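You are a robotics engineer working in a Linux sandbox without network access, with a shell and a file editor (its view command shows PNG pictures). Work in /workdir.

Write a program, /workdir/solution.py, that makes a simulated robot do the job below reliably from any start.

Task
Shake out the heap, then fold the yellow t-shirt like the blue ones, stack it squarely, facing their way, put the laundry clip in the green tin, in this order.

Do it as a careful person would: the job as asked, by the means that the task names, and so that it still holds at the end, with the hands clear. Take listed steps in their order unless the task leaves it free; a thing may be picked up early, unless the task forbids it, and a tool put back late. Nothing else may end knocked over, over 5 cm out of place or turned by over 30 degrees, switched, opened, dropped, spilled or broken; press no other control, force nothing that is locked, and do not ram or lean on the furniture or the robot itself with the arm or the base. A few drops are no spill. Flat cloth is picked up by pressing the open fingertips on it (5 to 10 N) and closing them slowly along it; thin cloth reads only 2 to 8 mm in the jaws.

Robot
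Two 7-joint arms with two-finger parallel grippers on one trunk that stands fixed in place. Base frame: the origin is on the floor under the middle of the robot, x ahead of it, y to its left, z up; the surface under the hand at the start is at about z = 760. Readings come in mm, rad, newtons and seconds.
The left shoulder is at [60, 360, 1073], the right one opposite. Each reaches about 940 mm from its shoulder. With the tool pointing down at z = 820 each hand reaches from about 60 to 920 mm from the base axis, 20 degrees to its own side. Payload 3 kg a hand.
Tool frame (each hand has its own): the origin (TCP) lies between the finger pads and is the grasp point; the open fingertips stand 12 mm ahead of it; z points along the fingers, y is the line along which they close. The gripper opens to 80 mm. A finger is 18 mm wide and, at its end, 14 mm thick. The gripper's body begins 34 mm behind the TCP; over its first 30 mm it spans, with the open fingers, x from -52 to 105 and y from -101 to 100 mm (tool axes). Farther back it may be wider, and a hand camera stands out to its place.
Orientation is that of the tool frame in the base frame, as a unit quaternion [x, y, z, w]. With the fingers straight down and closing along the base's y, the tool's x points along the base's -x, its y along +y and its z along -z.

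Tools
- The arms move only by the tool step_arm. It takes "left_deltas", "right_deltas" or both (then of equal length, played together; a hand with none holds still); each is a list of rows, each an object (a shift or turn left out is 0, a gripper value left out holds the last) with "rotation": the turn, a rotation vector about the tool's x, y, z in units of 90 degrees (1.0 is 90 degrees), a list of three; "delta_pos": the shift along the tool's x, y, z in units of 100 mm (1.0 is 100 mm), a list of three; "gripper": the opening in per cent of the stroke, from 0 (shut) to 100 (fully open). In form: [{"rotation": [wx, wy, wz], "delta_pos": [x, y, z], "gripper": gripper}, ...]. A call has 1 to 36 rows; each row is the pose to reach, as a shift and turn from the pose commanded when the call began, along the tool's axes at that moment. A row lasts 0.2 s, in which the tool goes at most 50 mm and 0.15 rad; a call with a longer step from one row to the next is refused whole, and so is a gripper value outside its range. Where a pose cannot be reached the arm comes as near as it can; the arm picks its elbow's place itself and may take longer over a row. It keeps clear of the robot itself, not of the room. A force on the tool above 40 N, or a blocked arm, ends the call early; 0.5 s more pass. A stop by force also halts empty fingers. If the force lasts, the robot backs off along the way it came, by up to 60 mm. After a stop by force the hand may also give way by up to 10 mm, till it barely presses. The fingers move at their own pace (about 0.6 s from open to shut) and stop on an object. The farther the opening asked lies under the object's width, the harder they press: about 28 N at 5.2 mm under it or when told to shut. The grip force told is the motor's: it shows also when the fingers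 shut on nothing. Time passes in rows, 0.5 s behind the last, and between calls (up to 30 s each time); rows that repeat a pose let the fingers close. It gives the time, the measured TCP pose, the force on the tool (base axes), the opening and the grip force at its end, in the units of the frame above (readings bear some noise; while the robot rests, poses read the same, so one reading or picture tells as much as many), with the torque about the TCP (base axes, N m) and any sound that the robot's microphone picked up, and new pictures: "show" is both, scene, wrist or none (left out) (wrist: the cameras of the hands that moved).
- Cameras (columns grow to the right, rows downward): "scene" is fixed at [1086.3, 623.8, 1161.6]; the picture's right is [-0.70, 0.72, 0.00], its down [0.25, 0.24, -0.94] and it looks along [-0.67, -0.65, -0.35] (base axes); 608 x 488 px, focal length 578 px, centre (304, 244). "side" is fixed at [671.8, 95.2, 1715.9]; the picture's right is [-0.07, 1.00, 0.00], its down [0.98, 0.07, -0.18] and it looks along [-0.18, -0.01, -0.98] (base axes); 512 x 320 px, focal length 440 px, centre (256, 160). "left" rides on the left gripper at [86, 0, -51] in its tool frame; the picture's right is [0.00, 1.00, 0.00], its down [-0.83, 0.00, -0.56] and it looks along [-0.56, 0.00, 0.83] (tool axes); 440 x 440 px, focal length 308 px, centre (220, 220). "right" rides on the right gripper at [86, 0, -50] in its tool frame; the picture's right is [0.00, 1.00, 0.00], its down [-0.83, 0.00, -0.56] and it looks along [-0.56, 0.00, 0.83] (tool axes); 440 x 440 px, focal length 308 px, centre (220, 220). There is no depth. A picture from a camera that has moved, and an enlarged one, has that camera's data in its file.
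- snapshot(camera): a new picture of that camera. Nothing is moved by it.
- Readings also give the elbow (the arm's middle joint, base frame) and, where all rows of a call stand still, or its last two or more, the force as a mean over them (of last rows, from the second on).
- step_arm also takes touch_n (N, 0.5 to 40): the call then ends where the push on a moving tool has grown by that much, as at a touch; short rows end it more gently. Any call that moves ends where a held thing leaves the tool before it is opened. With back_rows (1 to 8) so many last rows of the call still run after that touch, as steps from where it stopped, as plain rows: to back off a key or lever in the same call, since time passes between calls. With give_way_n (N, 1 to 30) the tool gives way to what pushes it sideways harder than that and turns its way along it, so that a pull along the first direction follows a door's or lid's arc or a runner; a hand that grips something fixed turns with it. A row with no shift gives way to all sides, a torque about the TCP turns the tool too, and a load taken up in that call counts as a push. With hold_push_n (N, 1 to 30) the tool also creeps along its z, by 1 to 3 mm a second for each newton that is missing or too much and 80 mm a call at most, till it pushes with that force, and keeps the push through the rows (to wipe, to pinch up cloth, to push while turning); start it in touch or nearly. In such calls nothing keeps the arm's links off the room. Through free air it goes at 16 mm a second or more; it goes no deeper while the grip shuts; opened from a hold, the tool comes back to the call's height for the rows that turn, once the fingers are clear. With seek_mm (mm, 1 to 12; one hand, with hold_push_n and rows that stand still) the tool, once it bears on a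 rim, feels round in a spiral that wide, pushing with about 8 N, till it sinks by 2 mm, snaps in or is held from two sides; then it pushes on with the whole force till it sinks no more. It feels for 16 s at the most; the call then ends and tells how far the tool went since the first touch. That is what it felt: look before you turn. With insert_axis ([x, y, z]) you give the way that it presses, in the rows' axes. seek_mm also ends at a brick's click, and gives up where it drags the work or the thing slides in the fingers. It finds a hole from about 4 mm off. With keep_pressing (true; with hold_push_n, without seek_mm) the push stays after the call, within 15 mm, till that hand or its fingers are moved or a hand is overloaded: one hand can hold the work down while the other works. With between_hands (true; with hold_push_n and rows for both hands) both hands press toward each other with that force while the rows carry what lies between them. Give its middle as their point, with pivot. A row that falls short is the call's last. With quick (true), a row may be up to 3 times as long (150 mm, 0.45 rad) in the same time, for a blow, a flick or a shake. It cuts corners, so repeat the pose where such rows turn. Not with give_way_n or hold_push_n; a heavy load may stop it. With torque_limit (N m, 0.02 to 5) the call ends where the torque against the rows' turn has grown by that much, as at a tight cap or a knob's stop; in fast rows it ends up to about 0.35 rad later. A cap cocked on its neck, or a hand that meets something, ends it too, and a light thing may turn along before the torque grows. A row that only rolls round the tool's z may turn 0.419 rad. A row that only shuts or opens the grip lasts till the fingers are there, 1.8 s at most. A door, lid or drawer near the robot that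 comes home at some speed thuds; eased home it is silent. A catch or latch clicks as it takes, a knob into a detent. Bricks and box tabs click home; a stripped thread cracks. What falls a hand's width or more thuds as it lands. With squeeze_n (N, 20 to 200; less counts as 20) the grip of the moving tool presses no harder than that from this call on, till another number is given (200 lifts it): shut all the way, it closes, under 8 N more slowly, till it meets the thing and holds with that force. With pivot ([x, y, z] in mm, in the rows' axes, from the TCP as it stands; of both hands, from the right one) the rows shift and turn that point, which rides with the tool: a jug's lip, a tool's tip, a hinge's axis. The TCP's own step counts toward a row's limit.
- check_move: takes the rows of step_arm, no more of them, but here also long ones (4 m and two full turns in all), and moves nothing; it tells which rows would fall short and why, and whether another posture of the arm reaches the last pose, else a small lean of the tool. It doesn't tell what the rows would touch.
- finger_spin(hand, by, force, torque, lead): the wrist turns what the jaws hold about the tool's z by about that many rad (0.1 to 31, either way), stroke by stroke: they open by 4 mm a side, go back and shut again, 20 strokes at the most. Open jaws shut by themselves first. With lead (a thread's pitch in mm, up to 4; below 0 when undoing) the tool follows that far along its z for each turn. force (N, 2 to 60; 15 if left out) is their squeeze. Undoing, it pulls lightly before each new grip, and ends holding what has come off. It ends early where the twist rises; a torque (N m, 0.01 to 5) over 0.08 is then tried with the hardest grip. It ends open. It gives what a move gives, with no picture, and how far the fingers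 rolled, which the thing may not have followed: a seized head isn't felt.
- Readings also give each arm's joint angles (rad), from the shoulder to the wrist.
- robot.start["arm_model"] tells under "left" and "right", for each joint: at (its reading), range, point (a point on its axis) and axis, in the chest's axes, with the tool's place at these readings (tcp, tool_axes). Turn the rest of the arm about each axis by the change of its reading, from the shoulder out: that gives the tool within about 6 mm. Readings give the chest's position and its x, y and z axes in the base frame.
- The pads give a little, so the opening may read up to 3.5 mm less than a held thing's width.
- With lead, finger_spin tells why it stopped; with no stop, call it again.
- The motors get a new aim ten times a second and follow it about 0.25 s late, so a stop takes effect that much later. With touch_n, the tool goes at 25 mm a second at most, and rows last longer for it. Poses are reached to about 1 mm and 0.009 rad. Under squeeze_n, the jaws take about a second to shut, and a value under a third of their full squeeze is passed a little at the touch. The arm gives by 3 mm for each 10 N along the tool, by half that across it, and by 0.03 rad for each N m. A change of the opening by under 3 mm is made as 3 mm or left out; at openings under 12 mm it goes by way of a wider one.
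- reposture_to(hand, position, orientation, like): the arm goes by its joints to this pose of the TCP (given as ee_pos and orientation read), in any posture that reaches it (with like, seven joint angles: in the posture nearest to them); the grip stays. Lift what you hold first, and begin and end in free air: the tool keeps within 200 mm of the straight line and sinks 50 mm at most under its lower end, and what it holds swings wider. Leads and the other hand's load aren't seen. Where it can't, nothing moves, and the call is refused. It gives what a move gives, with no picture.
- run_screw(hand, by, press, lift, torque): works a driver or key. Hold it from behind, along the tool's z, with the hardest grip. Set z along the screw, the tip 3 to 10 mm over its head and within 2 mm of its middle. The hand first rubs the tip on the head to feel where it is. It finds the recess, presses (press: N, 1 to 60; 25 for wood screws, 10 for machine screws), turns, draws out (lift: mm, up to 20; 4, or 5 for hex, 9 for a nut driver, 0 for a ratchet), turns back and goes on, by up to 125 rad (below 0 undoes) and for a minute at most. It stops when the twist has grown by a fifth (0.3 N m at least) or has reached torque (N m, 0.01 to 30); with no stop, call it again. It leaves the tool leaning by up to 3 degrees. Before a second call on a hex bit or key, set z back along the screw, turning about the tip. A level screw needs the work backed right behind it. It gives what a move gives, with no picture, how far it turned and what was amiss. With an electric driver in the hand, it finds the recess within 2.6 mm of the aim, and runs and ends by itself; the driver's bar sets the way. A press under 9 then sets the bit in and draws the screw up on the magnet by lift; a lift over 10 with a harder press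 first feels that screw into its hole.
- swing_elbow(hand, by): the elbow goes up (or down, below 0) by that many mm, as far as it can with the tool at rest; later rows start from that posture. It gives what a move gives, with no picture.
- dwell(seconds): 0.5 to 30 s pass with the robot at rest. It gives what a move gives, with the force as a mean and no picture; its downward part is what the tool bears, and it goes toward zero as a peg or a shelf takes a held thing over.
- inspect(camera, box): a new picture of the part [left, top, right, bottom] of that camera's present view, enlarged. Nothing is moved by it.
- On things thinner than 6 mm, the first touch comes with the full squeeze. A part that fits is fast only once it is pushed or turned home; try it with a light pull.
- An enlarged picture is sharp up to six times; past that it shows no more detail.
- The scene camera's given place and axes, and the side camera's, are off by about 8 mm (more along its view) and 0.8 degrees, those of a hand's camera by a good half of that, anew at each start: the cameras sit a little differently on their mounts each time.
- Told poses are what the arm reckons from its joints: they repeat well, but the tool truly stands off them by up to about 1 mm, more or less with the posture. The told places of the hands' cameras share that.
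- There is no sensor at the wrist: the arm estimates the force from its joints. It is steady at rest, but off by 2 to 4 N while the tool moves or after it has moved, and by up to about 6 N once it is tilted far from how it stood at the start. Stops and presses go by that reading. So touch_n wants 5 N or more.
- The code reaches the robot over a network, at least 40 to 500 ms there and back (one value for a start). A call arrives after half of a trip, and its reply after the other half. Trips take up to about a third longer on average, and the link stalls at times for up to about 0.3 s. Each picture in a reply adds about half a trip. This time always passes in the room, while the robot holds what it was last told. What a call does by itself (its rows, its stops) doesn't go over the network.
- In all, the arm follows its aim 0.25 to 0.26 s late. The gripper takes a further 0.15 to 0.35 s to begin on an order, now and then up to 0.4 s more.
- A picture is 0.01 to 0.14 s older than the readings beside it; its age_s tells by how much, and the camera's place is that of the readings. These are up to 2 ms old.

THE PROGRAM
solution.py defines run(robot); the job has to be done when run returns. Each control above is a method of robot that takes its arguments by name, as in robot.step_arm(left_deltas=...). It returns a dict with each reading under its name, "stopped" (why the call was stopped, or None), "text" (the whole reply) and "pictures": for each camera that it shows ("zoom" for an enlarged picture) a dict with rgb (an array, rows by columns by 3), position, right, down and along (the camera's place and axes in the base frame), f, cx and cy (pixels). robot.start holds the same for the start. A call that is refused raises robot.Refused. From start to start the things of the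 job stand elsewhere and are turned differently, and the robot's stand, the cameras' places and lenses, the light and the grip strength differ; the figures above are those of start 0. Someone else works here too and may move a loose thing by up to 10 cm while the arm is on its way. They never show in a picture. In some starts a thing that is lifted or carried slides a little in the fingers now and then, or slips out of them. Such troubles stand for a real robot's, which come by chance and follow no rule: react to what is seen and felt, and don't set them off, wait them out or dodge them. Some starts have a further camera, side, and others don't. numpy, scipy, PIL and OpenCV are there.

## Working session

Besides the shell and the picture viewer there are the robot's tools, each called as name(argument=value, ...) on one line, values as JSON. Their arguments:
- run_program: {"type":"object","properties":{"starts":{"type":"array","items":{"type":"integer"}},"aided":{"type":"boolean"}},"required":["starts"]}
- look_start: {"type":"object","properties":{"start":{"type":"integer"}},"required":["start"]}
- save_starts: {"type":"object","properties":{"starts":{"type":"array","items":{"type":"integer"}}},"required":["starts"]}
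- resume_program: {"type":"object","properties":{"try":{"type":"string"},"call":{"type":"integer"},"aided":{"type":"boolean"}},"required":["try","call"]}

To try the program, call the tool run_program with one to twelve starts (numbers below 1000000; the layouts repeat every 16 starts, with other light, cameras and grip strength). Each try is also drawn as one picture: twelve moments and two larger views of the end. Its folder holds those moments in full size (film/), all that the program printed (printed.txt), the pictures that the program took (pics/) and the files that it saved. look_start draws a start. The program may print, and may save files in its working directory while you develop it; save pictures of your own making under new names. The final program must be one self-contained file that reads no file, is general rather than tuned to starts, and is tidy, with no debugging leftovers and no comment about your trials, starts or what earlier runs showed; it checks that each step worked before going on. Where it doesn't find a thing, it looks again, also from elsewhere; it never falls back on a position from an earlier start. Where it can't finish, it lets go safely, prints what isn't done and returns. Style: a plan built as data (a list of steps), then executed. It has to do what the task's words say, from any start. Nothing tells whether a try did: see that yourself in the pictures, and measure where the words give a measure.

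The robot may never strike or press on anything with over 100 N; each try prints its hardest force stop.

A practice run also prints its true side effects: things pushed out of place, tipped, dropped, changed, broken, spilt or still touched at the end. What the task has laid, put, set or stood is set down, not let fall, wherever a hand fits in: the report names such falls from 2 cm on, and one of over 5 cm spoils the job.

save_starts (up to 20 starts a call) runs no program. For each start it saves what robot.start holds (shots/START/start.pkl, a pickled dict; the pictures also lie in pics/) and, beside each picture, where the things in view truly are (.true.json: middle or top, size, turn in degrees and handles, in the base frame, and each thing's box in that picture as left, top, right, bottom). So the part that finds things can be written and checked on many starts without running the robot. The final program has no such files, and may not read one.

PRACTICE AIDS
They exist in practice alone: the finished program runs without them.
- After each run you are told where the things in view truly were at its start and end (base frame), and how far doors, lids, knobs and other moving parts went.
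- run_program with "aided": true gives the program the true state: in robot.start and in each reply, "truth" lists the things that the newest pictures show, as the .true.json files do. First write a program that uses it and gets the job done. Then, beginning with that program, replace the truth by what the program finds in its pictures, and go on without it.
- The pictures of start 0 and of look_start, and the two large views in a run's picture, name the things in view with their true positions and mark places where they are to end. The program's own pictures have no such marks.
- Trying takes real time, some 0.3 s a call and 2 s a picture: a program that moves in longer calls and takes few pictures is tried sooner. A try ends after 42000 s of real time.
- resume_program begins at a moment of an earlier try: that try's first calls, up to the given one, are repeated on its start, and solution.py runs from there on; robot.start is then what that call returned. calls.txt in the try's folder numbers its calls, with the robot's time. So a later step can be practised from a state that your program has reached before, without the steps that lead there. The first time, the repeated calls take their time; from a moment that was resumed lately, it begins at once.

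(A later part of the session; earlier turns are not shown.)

run_program(starts=[4,10,6,8], aided=true)

```text
start 4: the program ran to its end; ended at 27 s after 21 calls; force stops 0; side effects: none; picture: runs/010_start4/film.png
truly, at the start (base frame, mm): yellow t-shirt middle [703.0, 147.0, 793.0], its own corners (two of the hem, then the upper outer ends) [[765.0, 147.0, 762.0], [710.0, 140.0, 761.0], [671.0, 241.0, 761.0], [746.0, 75.0, 761.0]], the middle of its top edge [614.0, 167.0, 762.0], 20% lying open; laundry clip middle [599.0, 377.0, 768.0], turned 18.0 degrees; tee tin top [625.0, 527.0, 764.0], turned -99.0 degrees; green tin middle [625.0, 527.0, 775.0], turned -99.0 degrees; shallow wicker basket middle [681.0, -227.0, 790.0], turned -90.0 degrees
truly, at the end (base frame, mm): yellow t-shirt middle [703.0, 147.0, 793.0], its own corners (two of the hem, then the upper outer ends) [[765.0, 147.0, 762.0], [710.0, 140.0, 761.0], [671.0, 241.0, 761.0], [746.0, 75.0, 761.0]], the middle of its top edge [614.0, 167.0, 762.0], 20% lying open; laundry clip middle [599.0, 377.0, 768.0], turned 18.0 degrees; tee tin top [625.0, 527.0, 764.0], turned -99.0 degrees; shallow wicker basket middle [681.0, -227.0, 790.0], turned -90.0 degrees; green tin middle [625.0, 527.0, 775.0], turned -99.0 degrees; folded blue t-shirt middle [824.0, 445.0, 795.0], turned -83.0 degrees; folded blue t-shirt middle [843.0, 469.0, 774.0], turned -82.0 degrees; flat wooden tray middle [832.0, 446.0, 764.0], turned -86.0 degrees; walnut middle [898.0, -109.0, 783.0], turned -150.0 degrees; walnut middle [898.0, -151.0, 783.0], turned -30.0 degrees; nut bowl middle [910.0, -130.0, 781.0], turned 0.0 degrees; walnut middle [934.0, -130.0, 783.0], turned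 90.0 degrees; cup of rice middle [940.0, 20.0, 786.0], turned 0.0 degrees

start 10: the program ran to its end; ended at 29 s after 21 calls; force stops 1, the hardest at 40 N; side effects: none; picture: runs/010_start10/film.png
truly, at the start (base frame, mm): yellow t-shirt middle [707.0, 103.0, 793.0], its own corners (two of the hem, then the upper outer ends) [[645.0, 103.0, 762.0], [700.0, 110.0, 761.0], [739.0, 9.0, 761.0], [664.0, 175.0, 761.0]], the middle of its top edge [796.0, 83.0, 762.0], 19% lying open; laundry clip middle [642.0, 338.0, 768.0], turned -153.0 degrees; tee tin top [630.0, 487.0, 764.0], turned -84.0 degrees; green tin middle [630.0, 487.0, 775.0], turned -84.0 degrees
truly, at the end (base frame, mm): yellow t-shirt middle [707.0, 103.0, 793.0], its own corners (two of the hem, then the upper outer ends) [[645.0, 103.0, 762.0], [700.0, 110.0, 761.0], [739.0, 9.0, 761.0], [664.0, 175.0, 761.0]], the middle of its top edge [796.0, 83.0, 762.0], 19% lying open; laundry clip middle [642.0, 338.0, 768.0], turned -153.0 degrees; tee tin top [630.0, 487.0, 764.0], turned -84.0 degrees; shallow wicker basket middle [691.0, -242.0, 790.0], turned -85.0 degrees; green tin middle [630.0, 487.0, 775.0], turned -84.0 degrees; folded blue t-shirt middle [885.0, 385.0, 795.0], turned -86.0 degrees; walnut middle [898.0, -159.0, 783.0], turned -150.0 degrees; walnut middle [898.0, -201.0, 783.0], turned -30.0 degrees; folded blue t-shirt middle [900.0, 390.0, 774.0], turned -85.0 degrees; flat wooden tray middle [890.0, 371.0, 764.0], turned -90.0 degrees; nut bowl middle [910.0, -180.0, 781.0], turned 0.0 degrees; walnut middle [934.0, -180.0, 783.0], turned 90.0 degrees; cup of rice middle [940.0, -30.0, 786.0], turned 0.0 degrees

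start 6: the program ran to its end; ended at 22 s after 21 calls; force stops 0; side effects: none; picture: runs/010_start6/film.png
truly, at the start (base frame, mm): yellow t-shirt middle [707.0, -97.0, 793.0], its own corners (two of the hem, then the upper outer ends) [[645.0, -97.0, 762.0], [700.0, -90.0, 761.0], [739.0, -191.0, 761.0], [664.0, -25.0, 761.0]], the middle of its top edge [796.0, -117.0, 762.0], 19% lying open; laundry clip middle [628.0, 133.0, 768.0], turned 81.0 degrees; tee tin top [626.0, 349.0, 764.0], turned -83.0 degrees; green tin middle [626.0, 349.0, 775.0], turned -83.0 degrees; cup of rice middle [940.0, -230.0, 786.0], turned 0.0 degrees; walnut middle [898.0, -359.0, 783.0], turned -150.0 degrees; shallow wicker basket middle [691.0, -488.0, 790.0], turned -90.0 degrees; folded blue t-shirt middle [840.0, 168.0, 795.0], turned -98.0 degrees; walnut middle [898.0, -401.0, 783.0], turned -30.0 degrees; nut bowl middle [910.0, -380.0, 781.0], turned 0.0 degrees; folded blue t-shirt middle [849.0, 153.0, 774.0], turned -101.0 degrees; walnut middle [934.0, -380.0, 783.0], turned 90.0 degrees; flat wooden tray middle [846.0, 164.0, 764.0], turned -99.0 degrees
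truly, at the end (base frame, mm): yellow t-shirt middle [707.0, -97.0, 793.0], its own corners (two of the hem, then the upper outer ends) [[645.0, -97.0, 762.0], [700.0, -90.0, 761.0], [739.0, -191.0, 761.0], [664.0, -25.0, 761.0]], the middle of its top edge [796.0, -117.0, 762.0], 19% lying open; laundry clip middle [628.0, 133.0, 768.0], turned 81.0 degrees; tee tin top [626.0, 349.0, 764.0], turned -83.0 degrees; shallow wicker basket middle [691.0, -488.0, 790.0], turned -90.0 degrees; folded blue t-shirt middle [839.0, 164.0, 795.0], turned -101.0 degrees; green tin middle [626.0, 349.0, 775.0], turned -83.0 degrees; flat wooden tray middle [845.0, 160.0, 764.0], turned -102.0 degrees; folded blue t-shirt middle [863.0, 166.0, 774.0], turned -96.0 degrees; walnut middle [898.0, -359.0, 783.0], turned -150.0 degrees; walnut middle [898.0, -401.0, 783.0], turned -30.0 degrees; nut bowl middle [910.0, -380.0, 781.0], turned 0.0 degrees; walnut middle [934.0, -380.0, 783.0], turned 90.0 degrees; cup of rice middle [940.0, -230.0, 786.0], turned 0.0 degrees

start 8: the program ran to its end; ended at 30 s after 21 calls; force stops 0; side effects: none; picture: runs/010_start8/film.png
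truly, at the start (base frame, mm): yellow t-shirt middle [703.0, -3.0, 793.0], its own corners (two of the hem, then the upper outer ends) [[765.0, -3.0, 762.0], [710.0, -10.0, 761.0], [671.0, 91.0, 761.0], [746.0, -75.0, 761.0]], the middle of its top edge [614.0, 17.0, 762.0], 20% lying open; laundry clip middle [635.0, 252.0, 768.0], turned -72.0 degrees; tee tin top [620.0, 398.0, 764.0], turned -93.0 degrees; green tin middle [620.0, 398.0, 775.0], turned -93.0 degrees; shallow wicker basket middle [686.0, -345.0, 790.0], turned -91.0 degrees; folded blue t-shirt middle [836.0, 279.0, 795.0], turned -92.0 degrees
truly, at the end (base frame, mm): yellow t-shirt middle [703.0, -3.0, 793.0], its own corners (two of the hem, then the upper outer ends) [[765.0, -3.0, 762.0], [710.0, -10.0, 761.0], [671.0, 91.0, 761.0], [746.0, -75.0, 761.0]], the middle of its top edge [614.0, 17.0, 762.0], 20% lying open; laundry clip middle [635.0, 252.0, 768.0], turned -72.0 degrees; tee tin top [620.0, 398.0, 764.0], turned -93.0 degrees; shallow wicker basket middle [686.0, -345.0, 790.0], turned -91.0 degrees; green tin middle [620.0, 398.0, 775.0], turned -93.0 degrees; folded blue t-shirt middle [837.0, 279.0, 795.0], turned -91.0 degrees; folded blue t-shirt middle [857.0, 289.0, 774.0], turned -89.0 degrees; flat wooden tray middle [845.0, 274.0, 764.0], turned -94.0 degrees; walnut middle [898.0, -259.0, 783.0], turned -150.0 degrees; walnut middle [898.0, -301.0, 783.0], turned -30.0 degrees; nut bowl middle [910.0, -280.0, 781.0], turned 0.0 degrees; walnut middle [934.0, -280.0, 783.0], turned 90.0 degrees; cup of rice middle [940.0, -130.0, 786.0], turned 0.0 degrees
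```

```bash
cd /workdir && ls && ls dev && ls -d tries/* 2>/dev/null | tail -30; find . -name log.txt -path '*010*'
```

```text
__pycache__
dev
mk.sh
mont.py
pics
runs
shots
show.py
solution.py
start0
base.py
dbg.py
e1.py
e2.py
e3.py
e4.py
e5.py
e6.py
fake.py
geo.py
t1.py
t2.py
t3.py
t4.py
t5.py
u.py
vis.py
./runs/010_start6/log.txt
./runs/010_start4/log.txt
./runs/010_start10/log.txt
./runs/010_start8/log.txt
```

```bash
cd /workdir && cat dev/base.py dev/vis.py dev/geo.py dev/dbg.py
```

```text
import time
import numpy as np
import cv2
from scipy.spatial.transform import Rotation as Rot

HANDS = ("left", "right")
SIDE = {"left": 1.0, "right": -1.0}
OTHER = {"left": "right", "right": "left"}
SHOULDER = {h: np.array([60.0, 360.0 * SIDE[h], 1073.0]) for h in HANDS}
DOWN = np.diag([-1.0, 1.0, -1.0])
REACH = 706.0
TABLE = 760.0


def unit(v):
    v = np.asarray(v, float)
    return v / max(np.linalg.norm(v), 1e-9)


def tool_axes(yaw, pitch=0.0):
    """Fingers down, then pitched away from the camera's side and turned about the vertical (degrees)."""
    return Rot.from_euler("ZY", [yaw, -pitch], degrees=True).as_matrix() @ DOWN


def wrist(hand, p, R):
    flange = p - 207.0 * R[:, 2]
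    out = flange - SHOULDER[hand]
    return flange - 88.0 * unit(out - (out @ R[:, 2]) * R[:, 2])


def stretch(hand, p, R):
    return np.linalg.norm(wrist(hand, p, R) - SHOULDER[hand])


def leaned(hand, p, R):
    """R, leaned away from the shoulder as far as it takes to reach p."""
    if stretch(hand, p, R) <= REACH:
        return R
    axis = unit(np.cross(R[:, 2], p - SHOULDER[hand]))
    lo, hi = 0.0, 1.1
    for _ in range(9):
        mid = (lo + hi) / 2
        if stretch(hand, p, Rot.from_rotvec(axis * mid).as_matrix() @ R) > REACH:
            lo = mid
        else:
            hi = mid
    return Rot.from_rotvec(axis * hi).as_matrix() @ R


def turn_between(A, B):
    return float(np.arccos(np.clip((np.trace(A.T @ B) - 1) / 2, -1, 1)))


def to(p=None, yaw=None, pitch=None, grip=None):
    return {"p": p, "yaw": yaw, "pitch": pitch, "grip": grip}


class Arms:
    """Moves the hands through poses given as (x, y, z, yaw, pitch) in the base frame."""

    def __init__(self, robot):
        self.robot = robot
        self.now = robot.start
        self.told = {h: (self.pos(h), self.rot(h)) for h in HANDS}
        self.aim = {}
        for h in HANDS:
            R = self.rot(h)
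            yaw = np.degrees(np.arctan2(-R[0, 1], R[1, 1]))
            yaw = (yaw + 45 * SIDE[h] + 180) % 360 - 180 - 45 * SIDE[h]
            self.aim[h] = np.r_[self.pos(h), yaw, np.degrees(np.arcsin(-R[2, 0]))]

    def pos(self, h):
        return np.array(self.now[h + "_ee_pos"], float)

    def rot(self, h):
        return Rot.from_quat(self.now[h + "_orientation"]).as_matrix()

    def opening(self, h):
        return self.now[h + "_opening"]

    def force(self, h):
        return np.array(self.now[h + "_ft_force"], float)

    def rows(self, way, step, turn):
        hands = [h for h in HANDS if any(h in w for w in way)]
        cur = {h: self.aim[h].copy() for h in hands}
        last = {h: self.told[h] for h in hands}
        out = []
        for w in way:
            goal, grip = {}, {}
            for h in hands:
                t = w.get(h, to())
                goal[h] = cur[h].copy()
                if t["p"] is not None:
                    goal[h][:3] = t["p"]
                for k, name in ((3, "yaw"), (4, "pitch")):
                    if t[name] is not None:
                        goal[h][k] = t[name]
                grip[h] = t["grip"]
            far, wide = w.get("step", step), w.get("turn", turn)
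            n = max([w.get("rows", 1)] + [int(np.ceil(max(np.linalg.norm(goal[h][:3] - cur[h][:3]) / far,
                    np.radians(np.linalg.norm(goal[h][3:] - cur[h][3:])) / wide) - 1e-6)) for h in hands])
            for k in range(1, n + 1):
                aim = {h: cur[h] + (goal[h] - cur[h]) * k / n for h in hands}
                pose = {h: (a[:3], leaned(h, a[:3], tool_axes(*a[3:]))) for h, a in aim.items()}
                m = max(int(np.ceil(max(np.linalg.norm(pose[h][0] - last[h][0]) / (far + 4),
                                        turn_between(last[h][1], pose[h][1]) / (wide + 0.008), 1))) for h in hands)
                for j in range(1, m + 1):
                    row = {}
                    for h in hands:
                        rv = Rot.from_matrix(last[h][1].T @ pose[h][1]).as_rotvec()
                        row[h] = (last[h][0] + (pose[h][0] - last[h][0]) * j / m,
                                  last[h][1] @ Rot.from_rotvec(rv * j / m).as_matrix(), grip[h], aim[h])
                    out.append(row)
                last = pose
            cur = goal
        return out

    def go(self, *way, step=45.0, turn=0.138, **options):
        """Plays the waypoints; tells whether the hands got to the last one."""
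        rows = self.rows(way, step, turn)
        show = options.pop("show", "none")
        for i in range(0, len(rows), 36):
            part = rows[i:i + 36]
            deltas = {}
            for h in part[0]:
                p0, R0 = self.told[h]
                deltas[h + "_deltas"] = []
                for p, R, grip, _ in (row[h] for row in part):
                    d = {"delta_pos": (R0.T @ (p - p0) / 100).tolist(),
                         "rotation": (Rot.from_matrix(R0.T @ R).as_rotvec() / (np.pi / 2)).tolist()}
                    if grip is not None:
                        d["gripper"] = float(np.clip(grip / 0.8, 0, 100))
                    deltas[h + "_deltas"].append(d)
            self.now = self.robot.step_arm(**deltas, **options, show=show if i + 36 >= len(rows) else "none")
            arrived = not self.now["stopped"]
            for h, (p, R, _, aim) in part[-1].items():
                off = np.linalg.norm(self.pos(h) - p) > 12 or turn_between(self.rot(h), R) > 0.08
                if off or self.now["stopped"] or "hold_push_n" in options:
                    near = min(part, key=lambda row: np.linalg.norm(row[h][0] - self.pos(h))
                               + 200 * turn_between(row[h][1], self.rot(h)))
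                    self.told[h] = (self.pos(h), self.rot(h))
                    self.aim[h] = np.r_[self.pos(h), near[h][3][3:]]
                    arrived &= not off or "hold_push_n" in options
                else:
                    self.told[h], self.aim[h] = (p, R), aim.copy()
            if not arrived:
                return False
        return True

    def picture(self, camera):
        return self.robot.snapshot(camera=camera)["pictures"][camera]


def project(pic, P):
    d = np.asarray(P, float) - pic["position"]
    z = d @ pic["along"]
    return np.stack([pic["cx"] + pic["f"] * (d @ pic["right"]) / z,
                     pic["cy"] + pic["f"] * (d @ pic["down"]) / z], -1)


def rays(pic, uv):
    uv = np.asarray(uv, float)
    return (np.asarray(pic["along"]) + (uv[..., :1] - pic["cx"]) / pic["f"] * np.asarray(pic["right"])
            + (uv[..., 1:] - pic["cy"]) / pic["f"] * np.asarray(pic["down"]))


def on_plane(pic, uv, z):
    r = rays(pic, uv)
    return pic["position"] + r * ((z - pic["position"][2]) / np.minimum(r[..., 2:], -1e-3))


def chroma(rgb):
    v = np.log(cv2.GaussianBlur(rgb.astype(np.float32), (0, 0), 0.8) + 2.0)
    return v[..., 0] - v[..., 1], v[..., 1] - v[..., 2], v[..., 1]


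def yellow(pic):
    rg, gb, g = chroma(pic["rgb"])
    m = ((gb - 0.5 * rg > 0.6) & (rg < 0.68) & (rg > 0.1)).astype(np.uint8)
    m = cv2.morphologyEx(m, cv2.MORPH_OPEN, np.ones((3, 3), np.uint8))
    n, lab, st, _ = cv2.connectedComponentsWithStats(m)
    if n < 2:
        return m
    return (lab == 1 + np.argmax(st[1:, 4])).astype(np.uint8)


def mask_points(pic, m, z):
    v, u = np.nonzero(m)
    return on_plane(pic, np.stack([u + 0.5, v + 0.5], -1), z)


HAND_BALLS = np.array([[0, 0, -15, 25], [0, 70, -75, 42], [0, -70, -75, 42], [0, 0, -80, 52], [95, 0, -65, 32],
                       [50, 0, -85, 25], [0, 0, -140, 55], [0, 0, -207, 60], [0, 0, -255, 50]], float)
UNDERSIDE = np.array([[x, y, -36.0] for x in (-34, 0, 34) for y in (-101, -67, -33, 0, 33, 67, 101)]
                     + [[x, y, -36.0] for x in (-52, 70, 105) for y in (-25, 25)])


def balls(hand, p, R):
    """The hand and forearm as balls (x, y, z, radius), with the elbow up."""
    S, W = SHOULDER[hand], wrist(hand, p, R)
    d = np.linalg.norm(W - S)
    u = (W - S) / d
    along = (d * d + 326.6 ** 2 - 392.8 ** 2) / (2 * d)
    elbow = S + along * u + np.sqrt(max(326.6 ** 2 - along ** 2, 0)) * unit([0, 0, 1] - u[2] * u)
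    arm = [np.r_[W + (elbow - W) * k, 62] for k in (0, 0.2, 0.4, 0.6, 0.8)]
    return np.vstack([np.c_[p + HAND_BALLS[:, :3] @ R.T, HAND_BALLS[:, 3]], arm])


def clearance(A, B):
    return float((np.linalg.norm(A[:, None, :3] - B[None, :, :3], axis=2) - A[:, 3:] - B[:, 3]).min())


class Grid:
    """Cells of the table's plane: rows run along x, columns along y."""

    def __init__(self, x0, x1, y0, y1, cell=2.0):
        self.origin, self.cell = np.array([x0, y0], float), cell
        self.xy = np.stack(np.meshgrid(np.arange(x0, x1, cell), np.arange(y0, y1, cell), indexing="ij"), -1)
        self.shape = self.xy.shape[:2]

    def at(self, values, P):
        ij = np.rint((np.asarray(P)[..., :2] - self.origin) / self.cell).astype(int)
        return values[np.clip(ij[..., 0], 0, self.shape[0] - 1), np.clip(ij[..., 1], 0, self.shape[1] - 1)]

    def warp(self, pic, image, z):
        uv = project(pic, np.dstack([self.xy, np.full(self.shape, z)])).astype(np.float32) - 0.5
        return cv2.remap(image, uv[..., 0], uv[..., 1], cv2.INTER_LINEAR)

T0=time.time()
def truth(b, name="yellow t-shirt"):
    for x in b.now.get("truth") or []:
        if x["name"] == name:
            return x
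def note(*a):
    with open('log.txt','a') as f: print(*a,file=f)
NC=[0]
def log(b,tag):
    t=truth(b) or {}
    I=lambda v:[int(round(x)) for x in v]
    note('%-9s t=%.1f real=%.0f'%(tag,b.now['time'],time.time()-T0),'L',I(b.pos('left')),b.opening('left'),I(b.force('left')),'R',I(b.pos('right')),b.opening('right'),I(b.force('right')), b.now['stopped'] or '')
    if t: note('      own',[I(c) for c in t['own_corners']],'neck',I(t['neck']),'open',t['lies_open'],'top',t['top_z'])
    for l in b.now['text'].split('\n'):
        if 'reach' in l or 'short' in l or 'sound' in l or 'left the' in l: note('      !',l[:200])
_go=Arms.go
def go_logged(self,*a,tag='',**k):
    r=_go(self,*a,**k); log(self,tag+('' if r else ' FAIL')); return r
Arms.go=go_logged
def keep(name,pic):
    import pickle
    pickle.dump({k:v for k,v in pic.items()},open(name+'.pkl','wb'))
```

```bash
cd /workdir && cat dev/e6.py; cat dev/e5.py
```

```text
Z=np.array([0,0,1.])
def run(robot):
    b=Arms(robot)
    free=lambda *w,**k: b.go(*w,step=90,turn=.3,quick=True,**k)
    y0=truth(b)['centre'][1]
    def state(tag):
        note(tag,[(t['name'][:11],[int(v) for v in t['centre']],t['yaw']) for t in b.now['truth'] if t['name'] in('folded blue t-shirt','flat wooden tray')])
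    free({'left':to([760,y0+290,1080],0,0),'right':to([600,y0-350,1080],0,0)},show='wrist',tag='look'); state('before')
    T=truth(b,'flat wooden tray'); c=np.array(T['centre']); a=np.radians(T['yaw']+90); e=np.array([np.cos(a),np.sin(a),0]); n=np.array([-e[1],e[0],0]); yaw=T['yaw']+90
    for name,p,z,F in (('top',c-e*50,806,8),('rim',c-e*137,769,8)):
        p=np.r_[p[:2],z+12]
        free({'left':to(p+Z*120,yaw,0,80 if name=='top' else 70)},{'left':to(p+Z*40),'step':40},{'left':to(p+Z*5),'step':18},show='wrist',tag='over '+name)
        b.go({'left':to(),'rows':3},hold_push_n=F,tag='pressed')
        q=b.aim['left'][:3].copy()
        b.go({'left':to(q+[0,-45,0])},{'left':to(q+[-25,-45,0],yaw-8)},step=12,hold_push_n=F,show='wrist',tag='pulled'); state(name+' pulled (0,-45),(-25,-45),-8')
        b.go({'left':to(np.r_[q[:2],b.aim['left'][2]],yaw)},step=12,hold_push_n=F,show='wrist',tag='pushed'); state(name+' back')
        free({'left':to(b.aim['left'][:3]+Z*60),'step':30},{'left':to([760,y0+290,1080],0,0)},show='wrist',tag='look'); state('after')
        T=truth(b,'flat wooden tray'); c=np.array(T['centre'])
    def check(tag,*way):
        rows=b.rows(way,100,.35); D={}
        for h in rows[0]:
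            p0,R0=b.told[h]
            D[h+'_deltas']=[{'delta_pos':(R0.T@(r[h][0]-p0)/100).tolist(),'rotation':(Rot.from_matrix(R0.T@r[h][1]).as_rotvec()/(np.pi/2)).tolist()} for r in rows]
        try: r=robot.check_move(**D); note(tag,len(rows),'|',r['text'][:260].replace('\n',' ; '))
        except robot.Refused as x: note(tag,'refused',x)
        return r
    y=y0-25
    free({h:to([620,y+SIDE[h]*250,1050],-45*SIDE[h],0,36) for h in HANDS},tag='ready')
    for far in HANDS:
        near=OTHER[far]
        for pn,pf in ((25,0),(15,0),(35,0)):
            P=lambda z,k:{near:to([588,y+SIDE[near]*k,z],0,pn),far:to([738,y+SIDE[far]*k,z],-180*SIDE[far],pf)}
            S=lambda x,z,d=75,p=8:{h:to([x,y-70+SIDE[h]*d,z],-90*SIDE[h],p) for h in HANDS}
            r=check(f'far={far} {pn} {pf}',P(900,150),P(830,0),P(775,0),P(1020,0),S(700,1020),S(800,1010),S(585,785))
    note({k:v for k,v in r.items() if k!='pictures'})
    for d,p in ((75,0),(65,0),(65,10)):
        S=lambda x,z,yy:{h:to([x,yy+SIDE[h]*d,z],-90*SIDE[h],p) for h in HANDS}
        check(f'side {d} {p}',S(585,900,y0-80),S(585,780,y0-80),S(600,1060,y0-80),S(805,1040,y0+100),S(700,930,y0+100),S(595,830,y0+100))
    for k in b.now:
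        if 'allow' in k: note(k,b.now[k])

Z=np.array([0,0,1.]); X=np.array([1.,0,0]); Y=np.array([0,1.,0])
def flat(v): return np.array([v[0],v[1],0.])
def run(robot):
    b=Arms(robot)
    free=lambda *w,**k: b.go(*w,step=90,turn=.3,quick=True,**k)
    def own():
        t=truth(b); return np.array(t['own_corners']),np.array(t['neck'])
    def pinch(G,gap,extra=0):
        at=lambda z:{h:to([g[0],g[1],z],g[2],g[3],gap) for h,g in G.items()}
        free(at(TABLE+150),{**at(TABLE+70),'step':45},{**at(TABLE+21+extra),'step':25},tag='over')
        b.go(*[{h:to(grip=g) for h in G} for g in (gap,gap,0)],hold_push_n=7,show='wrist',tag='pinched')
    def view(tag,y=120):
        free({h:to(flat(b.aim[h])+Z*max(b.aim[h][2],900)) for h in HANDS},{'left':to([640,y,1080],0,0,80),'right':to([600,-280,1080],0,0,80)},show='both',tag=tag)
    rim=-117
    pinch({'left':(606,267,-90,0),'right':(600,-78,90,-15)},36)
    d=344; yh=rim+58
    at=lambda x,z,p=None:{'left':to([x,yh+d,z]),'right':to([x,yh,z],None,p)}
    b.go(at(600,830),at(600,980),at(490,1130),at(520,1070),at(490,1130),{'rows':1},step=80,turn=.3,quick=True,show='both',tag='hang')
    b.go({**at(490,880),'step':80},at(600,820),at(830,812),{**at(842,783),'step':20},step=50,quick=True,show='both',tag='laid')
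    b.go({h:to(grip=30) for h in HANDS},{**at(855,800),'step':15},at(855,850),tag='released')
    view('flat')
    O,N=own(); H=O[np.argmin(O[:2,0])]; S=O[2+np.argmin(O[2:,0])]
    xc=(N[0]+H[0]+145)/2; note('xc',xc,H,S,N)
    ps=np.array([max(574,xc-195),N[1]-122]); ph=np.array([H[0]+3,max(H[1]+22,rim+40)])
    pinch({'left':(*ps,0,0),'right':(*ph,90,-15)},36)
    back=xc-86-578; f=578
    rs=(xc-86)-ps[0]; rh=(xc-86)-ph[0]-10
    arc=lambda t,k=1,dz=0:{'left':to([f-rs*np.cos(t)*k,ps[1],TABLE+18+rs*np.sin(t)*.9+dz]),'right':to([f+8-(rh+8)*np.cos(t)*k,ph[1],TABLE+18+rh*np.sin(t)+dz])}
    b.go({'left':to([*ps,782]),'right':to([*ph,782])},arc(0,1,4),*[arc(t) for t in np.radians([30,60,90])],step=30,show='both',tag='flap up')
    b.go(*[arc(t) for t in np.radians([120,150])],arc(np.pi,.95,10),step=30,show='both',tag='flap over')
    b.go({h:to(grip=30) for h in HANDS},{**{h:to(b.aim[h][:3]+[8,0,70]) for h in HANDS},'step':20},tag='released')
    view('strip')
    O,N=own(); hem=(O[0]+O[1])/2; a=unit(flat(hem-N)); note('length',np.linalg.norm(hem-N))
    p=flat(hem)-a*20; p[0]=(hem[0]+N[0])/2; p[1]=max(p[1],rim+38)
    free({'right':to([620,-200,1050],90,0)},{'left':to([600,520,1080])},tag='aside')
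    pinch({'right':(p[0],p[1],90,-15)},32)
    q=flat(N)+a*38; c=(p+q)/2; r=np.linalg.norm(p-c)
    arc=lambda t:{'right':to(c+(p-c)*np.cos(t)+Z*(TABLE+20+r*.8*np.sin(t)+t*7),None,0 if t>.3 else None)}
    b.go(*[arc(t) for t in np.radians([15,35,60,90])],step=35,show='both',tag='hem up')
    b.go(*[arc(t) for t in np.radians([120,145,165,180])],step=35,show='both',tag='hem over')
    b.go({'right':to(grip=30)},{'right':to(b.aim['right'][:3]+[0,0,70]),'step':20},tag='released')
    free({'right':to([600,-150,1050],0,0,80)},tag='aside')
    view('packet',200)
    O,N=own(); note(truth(b))
    p=flat(N)+a*30; yaw=np.degrees(np.arctan2(a[0],-a[1]))
    free({'right':to([470,-60,900],55,55)},tag='watch')
    pinch({'left':(p[0],p[1],yaw,0)},40,8)
    L=185; c=p+a*L
    arc=lambda t:{'left':to(c-a*L*np.cos(t)+Z*(TABLE+20+L*np.sin(t)))}
    b.go(*[arc(t) for t in np.radians([15,35,55,75])],{'left':to(c+Z*1050)},{'rows':1},step=30,show='both',tag='up')
    b.picture('right')
    pc=np.array([822.,439,0]); e=np.array([np.cos(.035),np.sin(.035),0]); top=806
    near=pc-e*100
    b.go({'left':to(near+Z*1050,92)},{'rows':2},step=30,show='both',tag='over pile')
    arc=lambda t,k:{'left':to(near+e*L*k*np.sin(t)+Z*(top+32+(L-10)*k*np.cos(t)))}
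    b.go(arc(0,1),arc(.4,.93),arc(.8,.9),step=25,show='both',tag='leaning')
    b.go(arc(1.2,.94),arc(1.57,1),step=22,show='both',tag='on pile')
    b.go({'left':to(grip=30)},{'left':to(b.aim['left'][:3]+[0,0,70]),'step':20},tag='released')
    free({'left':to([780,440,1080],0,0,80)},show='both',tag='result'); note(truth(b)); note(truth(b,'folded blue t-shirt'))
```

```bash
cd /workdir && for s in 4 10; do echo == $s; cat runs/010_start$s/log.txt | cut -c1-420; done
```

```text
== 4
look      t=2.3 real=9 L [760, 437, 1079] 79.9 [0, 1, 1] R [599, -202, 1080] 79.9 [2, -1, 0] 
      own [[765, 147, 762], [710, 140, 761], [671, 241, 761], [746, 75, 761]] neck [614, 167, 762] open 0.2 top 884.0
before [('folded blue', [822, 439, 795], -88.0), ('folded blue', [833, 431, 774], -91.0), ('flat wooden', [829, 436, 764], -90.0)]
over top  t=4.5 real=18 L [779, 436, 823] 79.9 [0, 0, 1] R [599, -202, 1080] 79.9 [2, -1, -1] 
      own [[765, 147, 762], [710, 140, 761], [671, 241, 761], [746, 75, 761]] neck [614, 167, 762] open 0.2 top 884.0
pressed   t=6.0 real=25 L [778, 436, 815] 79.9 [0, 1, 2] R [598, -202, 1080] 79.9 [2, -1, 0] 
      own [[765, 147, 762], [710, 140, 761], [671, 241, 761], [746, 75, 761]] neck [614, 167, 762] open 0.2 top 884.0
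pulled    t=8.2 real=47 L [755, 390, 812] 79.9 [2, 1, 8] R [599, -202, 1080] 79.9 [2, -1, -1] 
      own [[765, 147, 762], [710, 140, 761], [671, 241, 761], [746, 75, 761]] neck [614, 167, 762] open 0.2 top 884.0
top pulled (0,-45),(-25,-45),-8 [('folded blue', [805, 397, 792], -93.0), ('folded blue', [826, 413, 774], -91.0), ('flat wooden', [829, 435, 764], -90.0)]
pushed    t=10.1 real=65 L [777, 435, 812] 79.9 [-2, -3, 8] R [598, -202, 1080] 79.9 [1, 0, -1] 
      own [[765, 147, 762], [710, 140, 761], [671, 241, 761], [746, 75, 761]] neck [614, 167, 762] open 0.2 top 884.0
top back [('folded blue', [824, 440, 792], -87.0), ('flat wooden', [832, 440, 764], -89.0), ('folded blue', [845, 461, 774], -85.0)]
look      t=12.1 real=80 L [760, 439, 1077] 79.9 [0, 1, 1] R [598, -202, 1080] 79.9 [0, 1, -1] 
      own [[765, 147, 762], [710, 140, 761], [671, 241, 761], [746, 75, 761]] neck [614, 167, 762] open 0.2 top 884.0
after [('folded blue', [824, 440, 795], -87.0), ('folded blue', [845, 461, 774], -85.0), ('flat wooden', [832, 440, 764], -89.0)]
over rim  t=14.4 real=89 L [692, 437, 783] 70.0 [0, 2, 1] R [599, -202, 1080] 79.9 [1, 1, -1] 
      own [[765, 147, 762], [710, 140, 761], [671, 241, 761], [746, 75, 761]] neck [614, 167, 762] open 0.2 top 884.0
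pressed   t=15.9 real=98 L [693, 437, 781] 69.8 [-4, 3, 10] R [598, -202, 1080] 79.9 [1, 1, -1] 
      own [[765, 147, 762], [710, 140, 761], [671, 241, 761], [746, 75, 761]] neck [614, 167, 762] open 0.2 top 884.0
pulled    t=18.0 real=117 L [669, 393, 781] 70.0 [4, 3, 6] R [599, -202, 1080] 79.9 [2, 1, -1] 
      own [[765, 147, 762], [710, 140, 761], [671, 241, 761], [746, 75, 761]] neck [614, 167, 762] open 0.2 top 884.0
rim pulled (0,-45),(-25,-45),-8 [('folded blue', [803, 392, 795], -90.0), ('flat wooden', [811, 391, 764], -92.0), ('folded blue', [825, 409, 774], -89.0)]
pushed    t=19.9 real=133 L [691, 437, 781] 69.8 [-3, -1, 10] R [598, -202, 1080] 79.9 [1, 1, 0] 
      own [[765, 147, 762], [710, 140, 761], [671, 241, 761], [746, 75, 761]] neck [614, 167, 762] open 0.2 top 884.0
rim back [('folded blue', [824, 445, 795], -83.0), ('flat wooden', [832, 446, 764], -86.0), ('folded blue', [843, 469, 774], -82.0)]
look      t=21.7 real=143 L [760, 440, 1074] 70.0 [0, 2, 0] R [599, -202, 1080] 79.9 [1, 0, 0] 
      own [[765, 147, 762], [710, 140, 761], [671, 241, 761], [746, 75, 761]] neck [614, 167, 762] open 0.2 top 884.0
after [('folded blue', [824, 445, 795], -83.0), ('folded blue', [843, 469, 774], -82.0), ('flat wooden', [832, 446, 764], -86.0)]
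ready     t=24.5 real=152 L [621, 374, 1046] 36.0 [1, 1, 0] R [620, -128, 1050] 35.6 [2, -1, -1] 
      own [[765, 147, 762], [710, 140, 761], [671, 241, 761], [746, 75, 761]] neck [614, 167, 762] open 0.2 top 884.0
far=left 25 0 24 | every row is in reach
far=left 15 0 24 | left hand would fall short: row 9 (row 9: the arm would meet the other arm; short by 12.0 mm and 0.0 rad; another posture of the arm reaches the last pose) ; right hand would fall short: row 9 (row 9: the arm would meet the other arm; short by 12.0 mm and 0.0 ra
far=left 35 0 24 | every row is in reach
far=right 25 0 24 | left hand would fall short: row 9 (row 9: the arm would meet the other arm; short by 12.0 mm and 0.0 rad; another posture of the arm reaches the last pose) ; right hand would fall short: row 9 (row 9: the arm would meet the other arm; short by 12.0 mm and 0.035 
far=right 15 0 24 | left hand would fall short: row 9 (row 9: the arm would meet the other arm; short by 22.0 mm and 0.0 rad; another posture of the arm reaches the last pose) ; right hand would fall short: row 9, 10 (row 9: the arm would meet the other arm; short by 21.0 mm and 0.
far=right 35 0 24 | right hand would fall short: row 11 (row 11: the arm would meet the other arm; short by 11.0 mm and 0.0 rad; another posture of the arm reaches the last pose)
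{'stopped': None, 'text': 'right hand would fall short: row 11 (row 11: the arm would meet the other arm; short by 11.0 mm and 0.0 rad; another posture of the arm reaches the last pose)', 'right hand would fall short': 'row 11 (row 11: the arm would meet the other arm; short by 11.0 mm and 0.0 rad; another posture of the arm reaches the last pose)', 'truth': [{'name': 'yellow t-shirt', 'centre': [703.0, 147.0, 793.0]
side 75 0 17 | every row is in reach
side 65 0 17 | every row is in reach
side 65 10 17 | every row is in reach
left joints allow a turn about the tool's z of [2.793, -2.793]
right joints allow a turn about the tool's z of [2.443, -3.316]
== 10
look      t=2.3 real=10 L [760, 392, 1080] 80.0 [1, 1, 1] R [600, -246, 1080] 80.0 [0, -1, 0] 
      own [[645, 103, 762], [700, 110, 761], [739, 9, 761], [664, 175, 761]] neck [796, 83, 762] open 0.19 top 884.0
before [('folded blue', [878, 379, 795], -89.0), ('folded blue', [889, 371, 774], -91.0), ('flat wooden', [885, 376, 764], -90.0)]
over top  t=4.7 real=19 L [835, 375, 823] 80.0 [1, 2, 1] R [600, -245, 1081] 80.0 [0, -1, 0] 
      own [[645, 103, 762], [700, 110, 761], [739, 9, 761], [664, 175, 761]] neck [796, 83, 762] open 0.19 top 884.0
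pressed   t=6.2 real=26 L [835, 375, 816] 80.0 [0, 0, 5] R [599, -245, 1081] 80.0 [0, -1, 0] 
      own [[645, 103, 762], [700, 110, 761], [739, 9, 761], [664, 175, 761]] neck [796, 83, 762] open 0.19 top 884.0
pulled    t=8.4 real=48 L [812, 330, 813] 79.8 [6, 0, 7] R [599, -245, 1081] 80.0 [-1, -2, 0] 
      own [[645, 103, 762], [700, 110, 761], [739, 9, 761], [664, 175, 761]] neck [796, 83, 762] open 0.19 top 884.0
top pulled (0,-45),(-25,-45),-8 [('folded blue', [866, 347, 792], -91.0), ('folded blue', [881, 349, 774], -90.0), ('flat wooden', [885, 373, 764], -90.0)]
pushed    t=10.3 real=66 L [834, 373, 812] 78.9 [1, -5, 8] R [599, -245, 1081] 80.0 [0, -1, 1] 
      own [[645, 103, 762], [700, 110, 761], [739, 9, 761], [664, 175, 761]] neck [796, 83, 762] open 0.19 top 884.0
top back [('folded blue', [883, 389, 792], -85.0), ('folded blue', [898, 394, 774], -84.0), ('flat wooden', [886, 375, 764], -90.0)]
look      t=13.0 real=83 L [761, 395, 1076] 80.0 [0, 0, 1] R [599, -245, 1081] 80.0 [-1, 0, 0] 
      own [[645, 103, 762], [700, 110, 761], [739, 9, 761], [664, 175, 761]] neck [796, 83, 762] open 0.19 top 884.0
after [('folded blue', [882, 389, 795], -86.0), ('folded blue', [897, 394, 774], -85.0), ('flat wooden', [887, 375, 764], -90.0)]
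over rim FAIL t=15.6 real=95 L [748, 377, 782] 70.0 [0, 1, 1] R [599, -245, 1081] 80.0 [-1, -1, -1] stopped in row 7 (left hand): the force on the tool passed its limit at 40 N (the readings are from after the stop); the commanded pose is now the measured one
      own [[645, 103, 762], [700, 110, 761], [739, 9, 761], [664, 175, 761]] neck [796, 83, 762] open 0.19 top 884.0
pressed   t=17.1 real=108 L [748, 377, 782] 69.9 [-1, 2, 8] R [599, -245, 1081] 80.0 [-1, -1, -1] 
      own [[645, 103, 762], [700, 110, 761], [739, 9, 761], [664, 175, 761]] neck [796, 83, 762] open 0.19 top 884.0
pulled    t=19.3 real=126 L [725, 332, 782] 70.0 [4, 0, 6] R [599, -245, 1081] 80.0 [-1, -1, 0] 
      own [[645, 103, 762], [700, 110, 761], [739, 9, 761], [664, 175, 761]] neck [796, 83, 762] open 0.19 top 884.0
rim pulled (0,-45),(-25,-45),-8 [('folded blue', [871, 363, 795], -81.0), ('flat wooden', [876, 349, 764], -85.0), ('folded blue', [885, 371, 774], -80.0)]
pushed    t=21.2 real=141 L [746, 378, 776] 70.0 [-1, -1, 0] R [599, -245, 1081] 80.0 [-1, -1, 0] 
      own [[645, 103, 762], [700, 110, 761], [739, 9, 761], [664, 175, 761]] neck [796, 83, 762] open 0.19 top 884.0
rim back [('folded blue', [885, 385, 795], -86.0), ('flat wooden', [889, 371, 764], -90.0), ('folded blue', [900, 390, 774], -85.0)]
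look      t=23.2 real=150 L [759, 393, 1082] 70.0 [1, 0, 0] R [599, -245, 1081] 80.0 [0, -1, 0] 
      own [[645, 103, 762], [700, 110, 761], [739, 9, 761], [664, 175, 761]] neck [796, 83, 762] open 0.19 top 884.0
after [('folded blue', [885, 385, 795], -86.0), ('folded blue', [900, 390, 774], -85.0), ('flat wooden', [890, 371, 764], -90.0)]
ready     t=26.0 real=160 L [619, 327, 1052] 36.0 [1, 1, 0] R [620, -172, 1050] 35.5 [0, -1, 2] 
      own [[645, 103, 762], [700, 110, 761], [739, 9, 761], [664, 175, 761]] neck [796, 83, 762] open 0.19 top 884.0
far=left 25 0 24 | every row is in reach
far=left 15 0 24 | left hand would fall short: row 9 (row 9: the arm would meet the other arm; short by 12.0 mm and 0.0 rad; another posture of the arm reaches the last pose) ; right hand would fall short: row 9 (row 9: the arm would meet the other arm; short by 12.0 mm and 0.0 ra
far=left 35 0 24 | every row is in reach
far=right 25 0 24 | every row is in reach
far=right 15 0 24 | left hand would fall short: row 9 (row 9: the arm would meet the other arm; short by 22.0 mm and 0.0 rad; another posture of the arm reaches the last pose) ; right hand would fall short: row 9, 10 (row 9: the arm would meet the other arm; short by 21.0 mm and 0.
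far=right 35 0 24 | every row is in reach
{'stopped': None, 'text': 'every row is in reach', 'every row is in reach': '', 'truth': [{'name': 'yellow t-shirt', 'centre': [707.0, 103.0, 793.0], 'corners': [[733.0, 200.0, 772.0], [611.0, 163.0, 762.0], [684.0, 6.0, 763.0], [806.0, 60.0, 761.0]], 'top_z': 884.0, 'own_corners': [[645.0, 103.0, 762.0], [700.0, 110.0, 761.0], [739.0, 9.0, 761.0], [664.0, 175.0, 761.0]], 'lies_open': 0.19, 'neck': [796.0, 83.0, 762.
side 75 0 16 | every row is in reach
side 65 0 16 | every row is in reach
side 65 10 16 | every row is in reach
left joints allow a turn about the tool's z of [2.793, -2.793]
right joints allow a turn about the tool's z of [2.443, -3.142]
```

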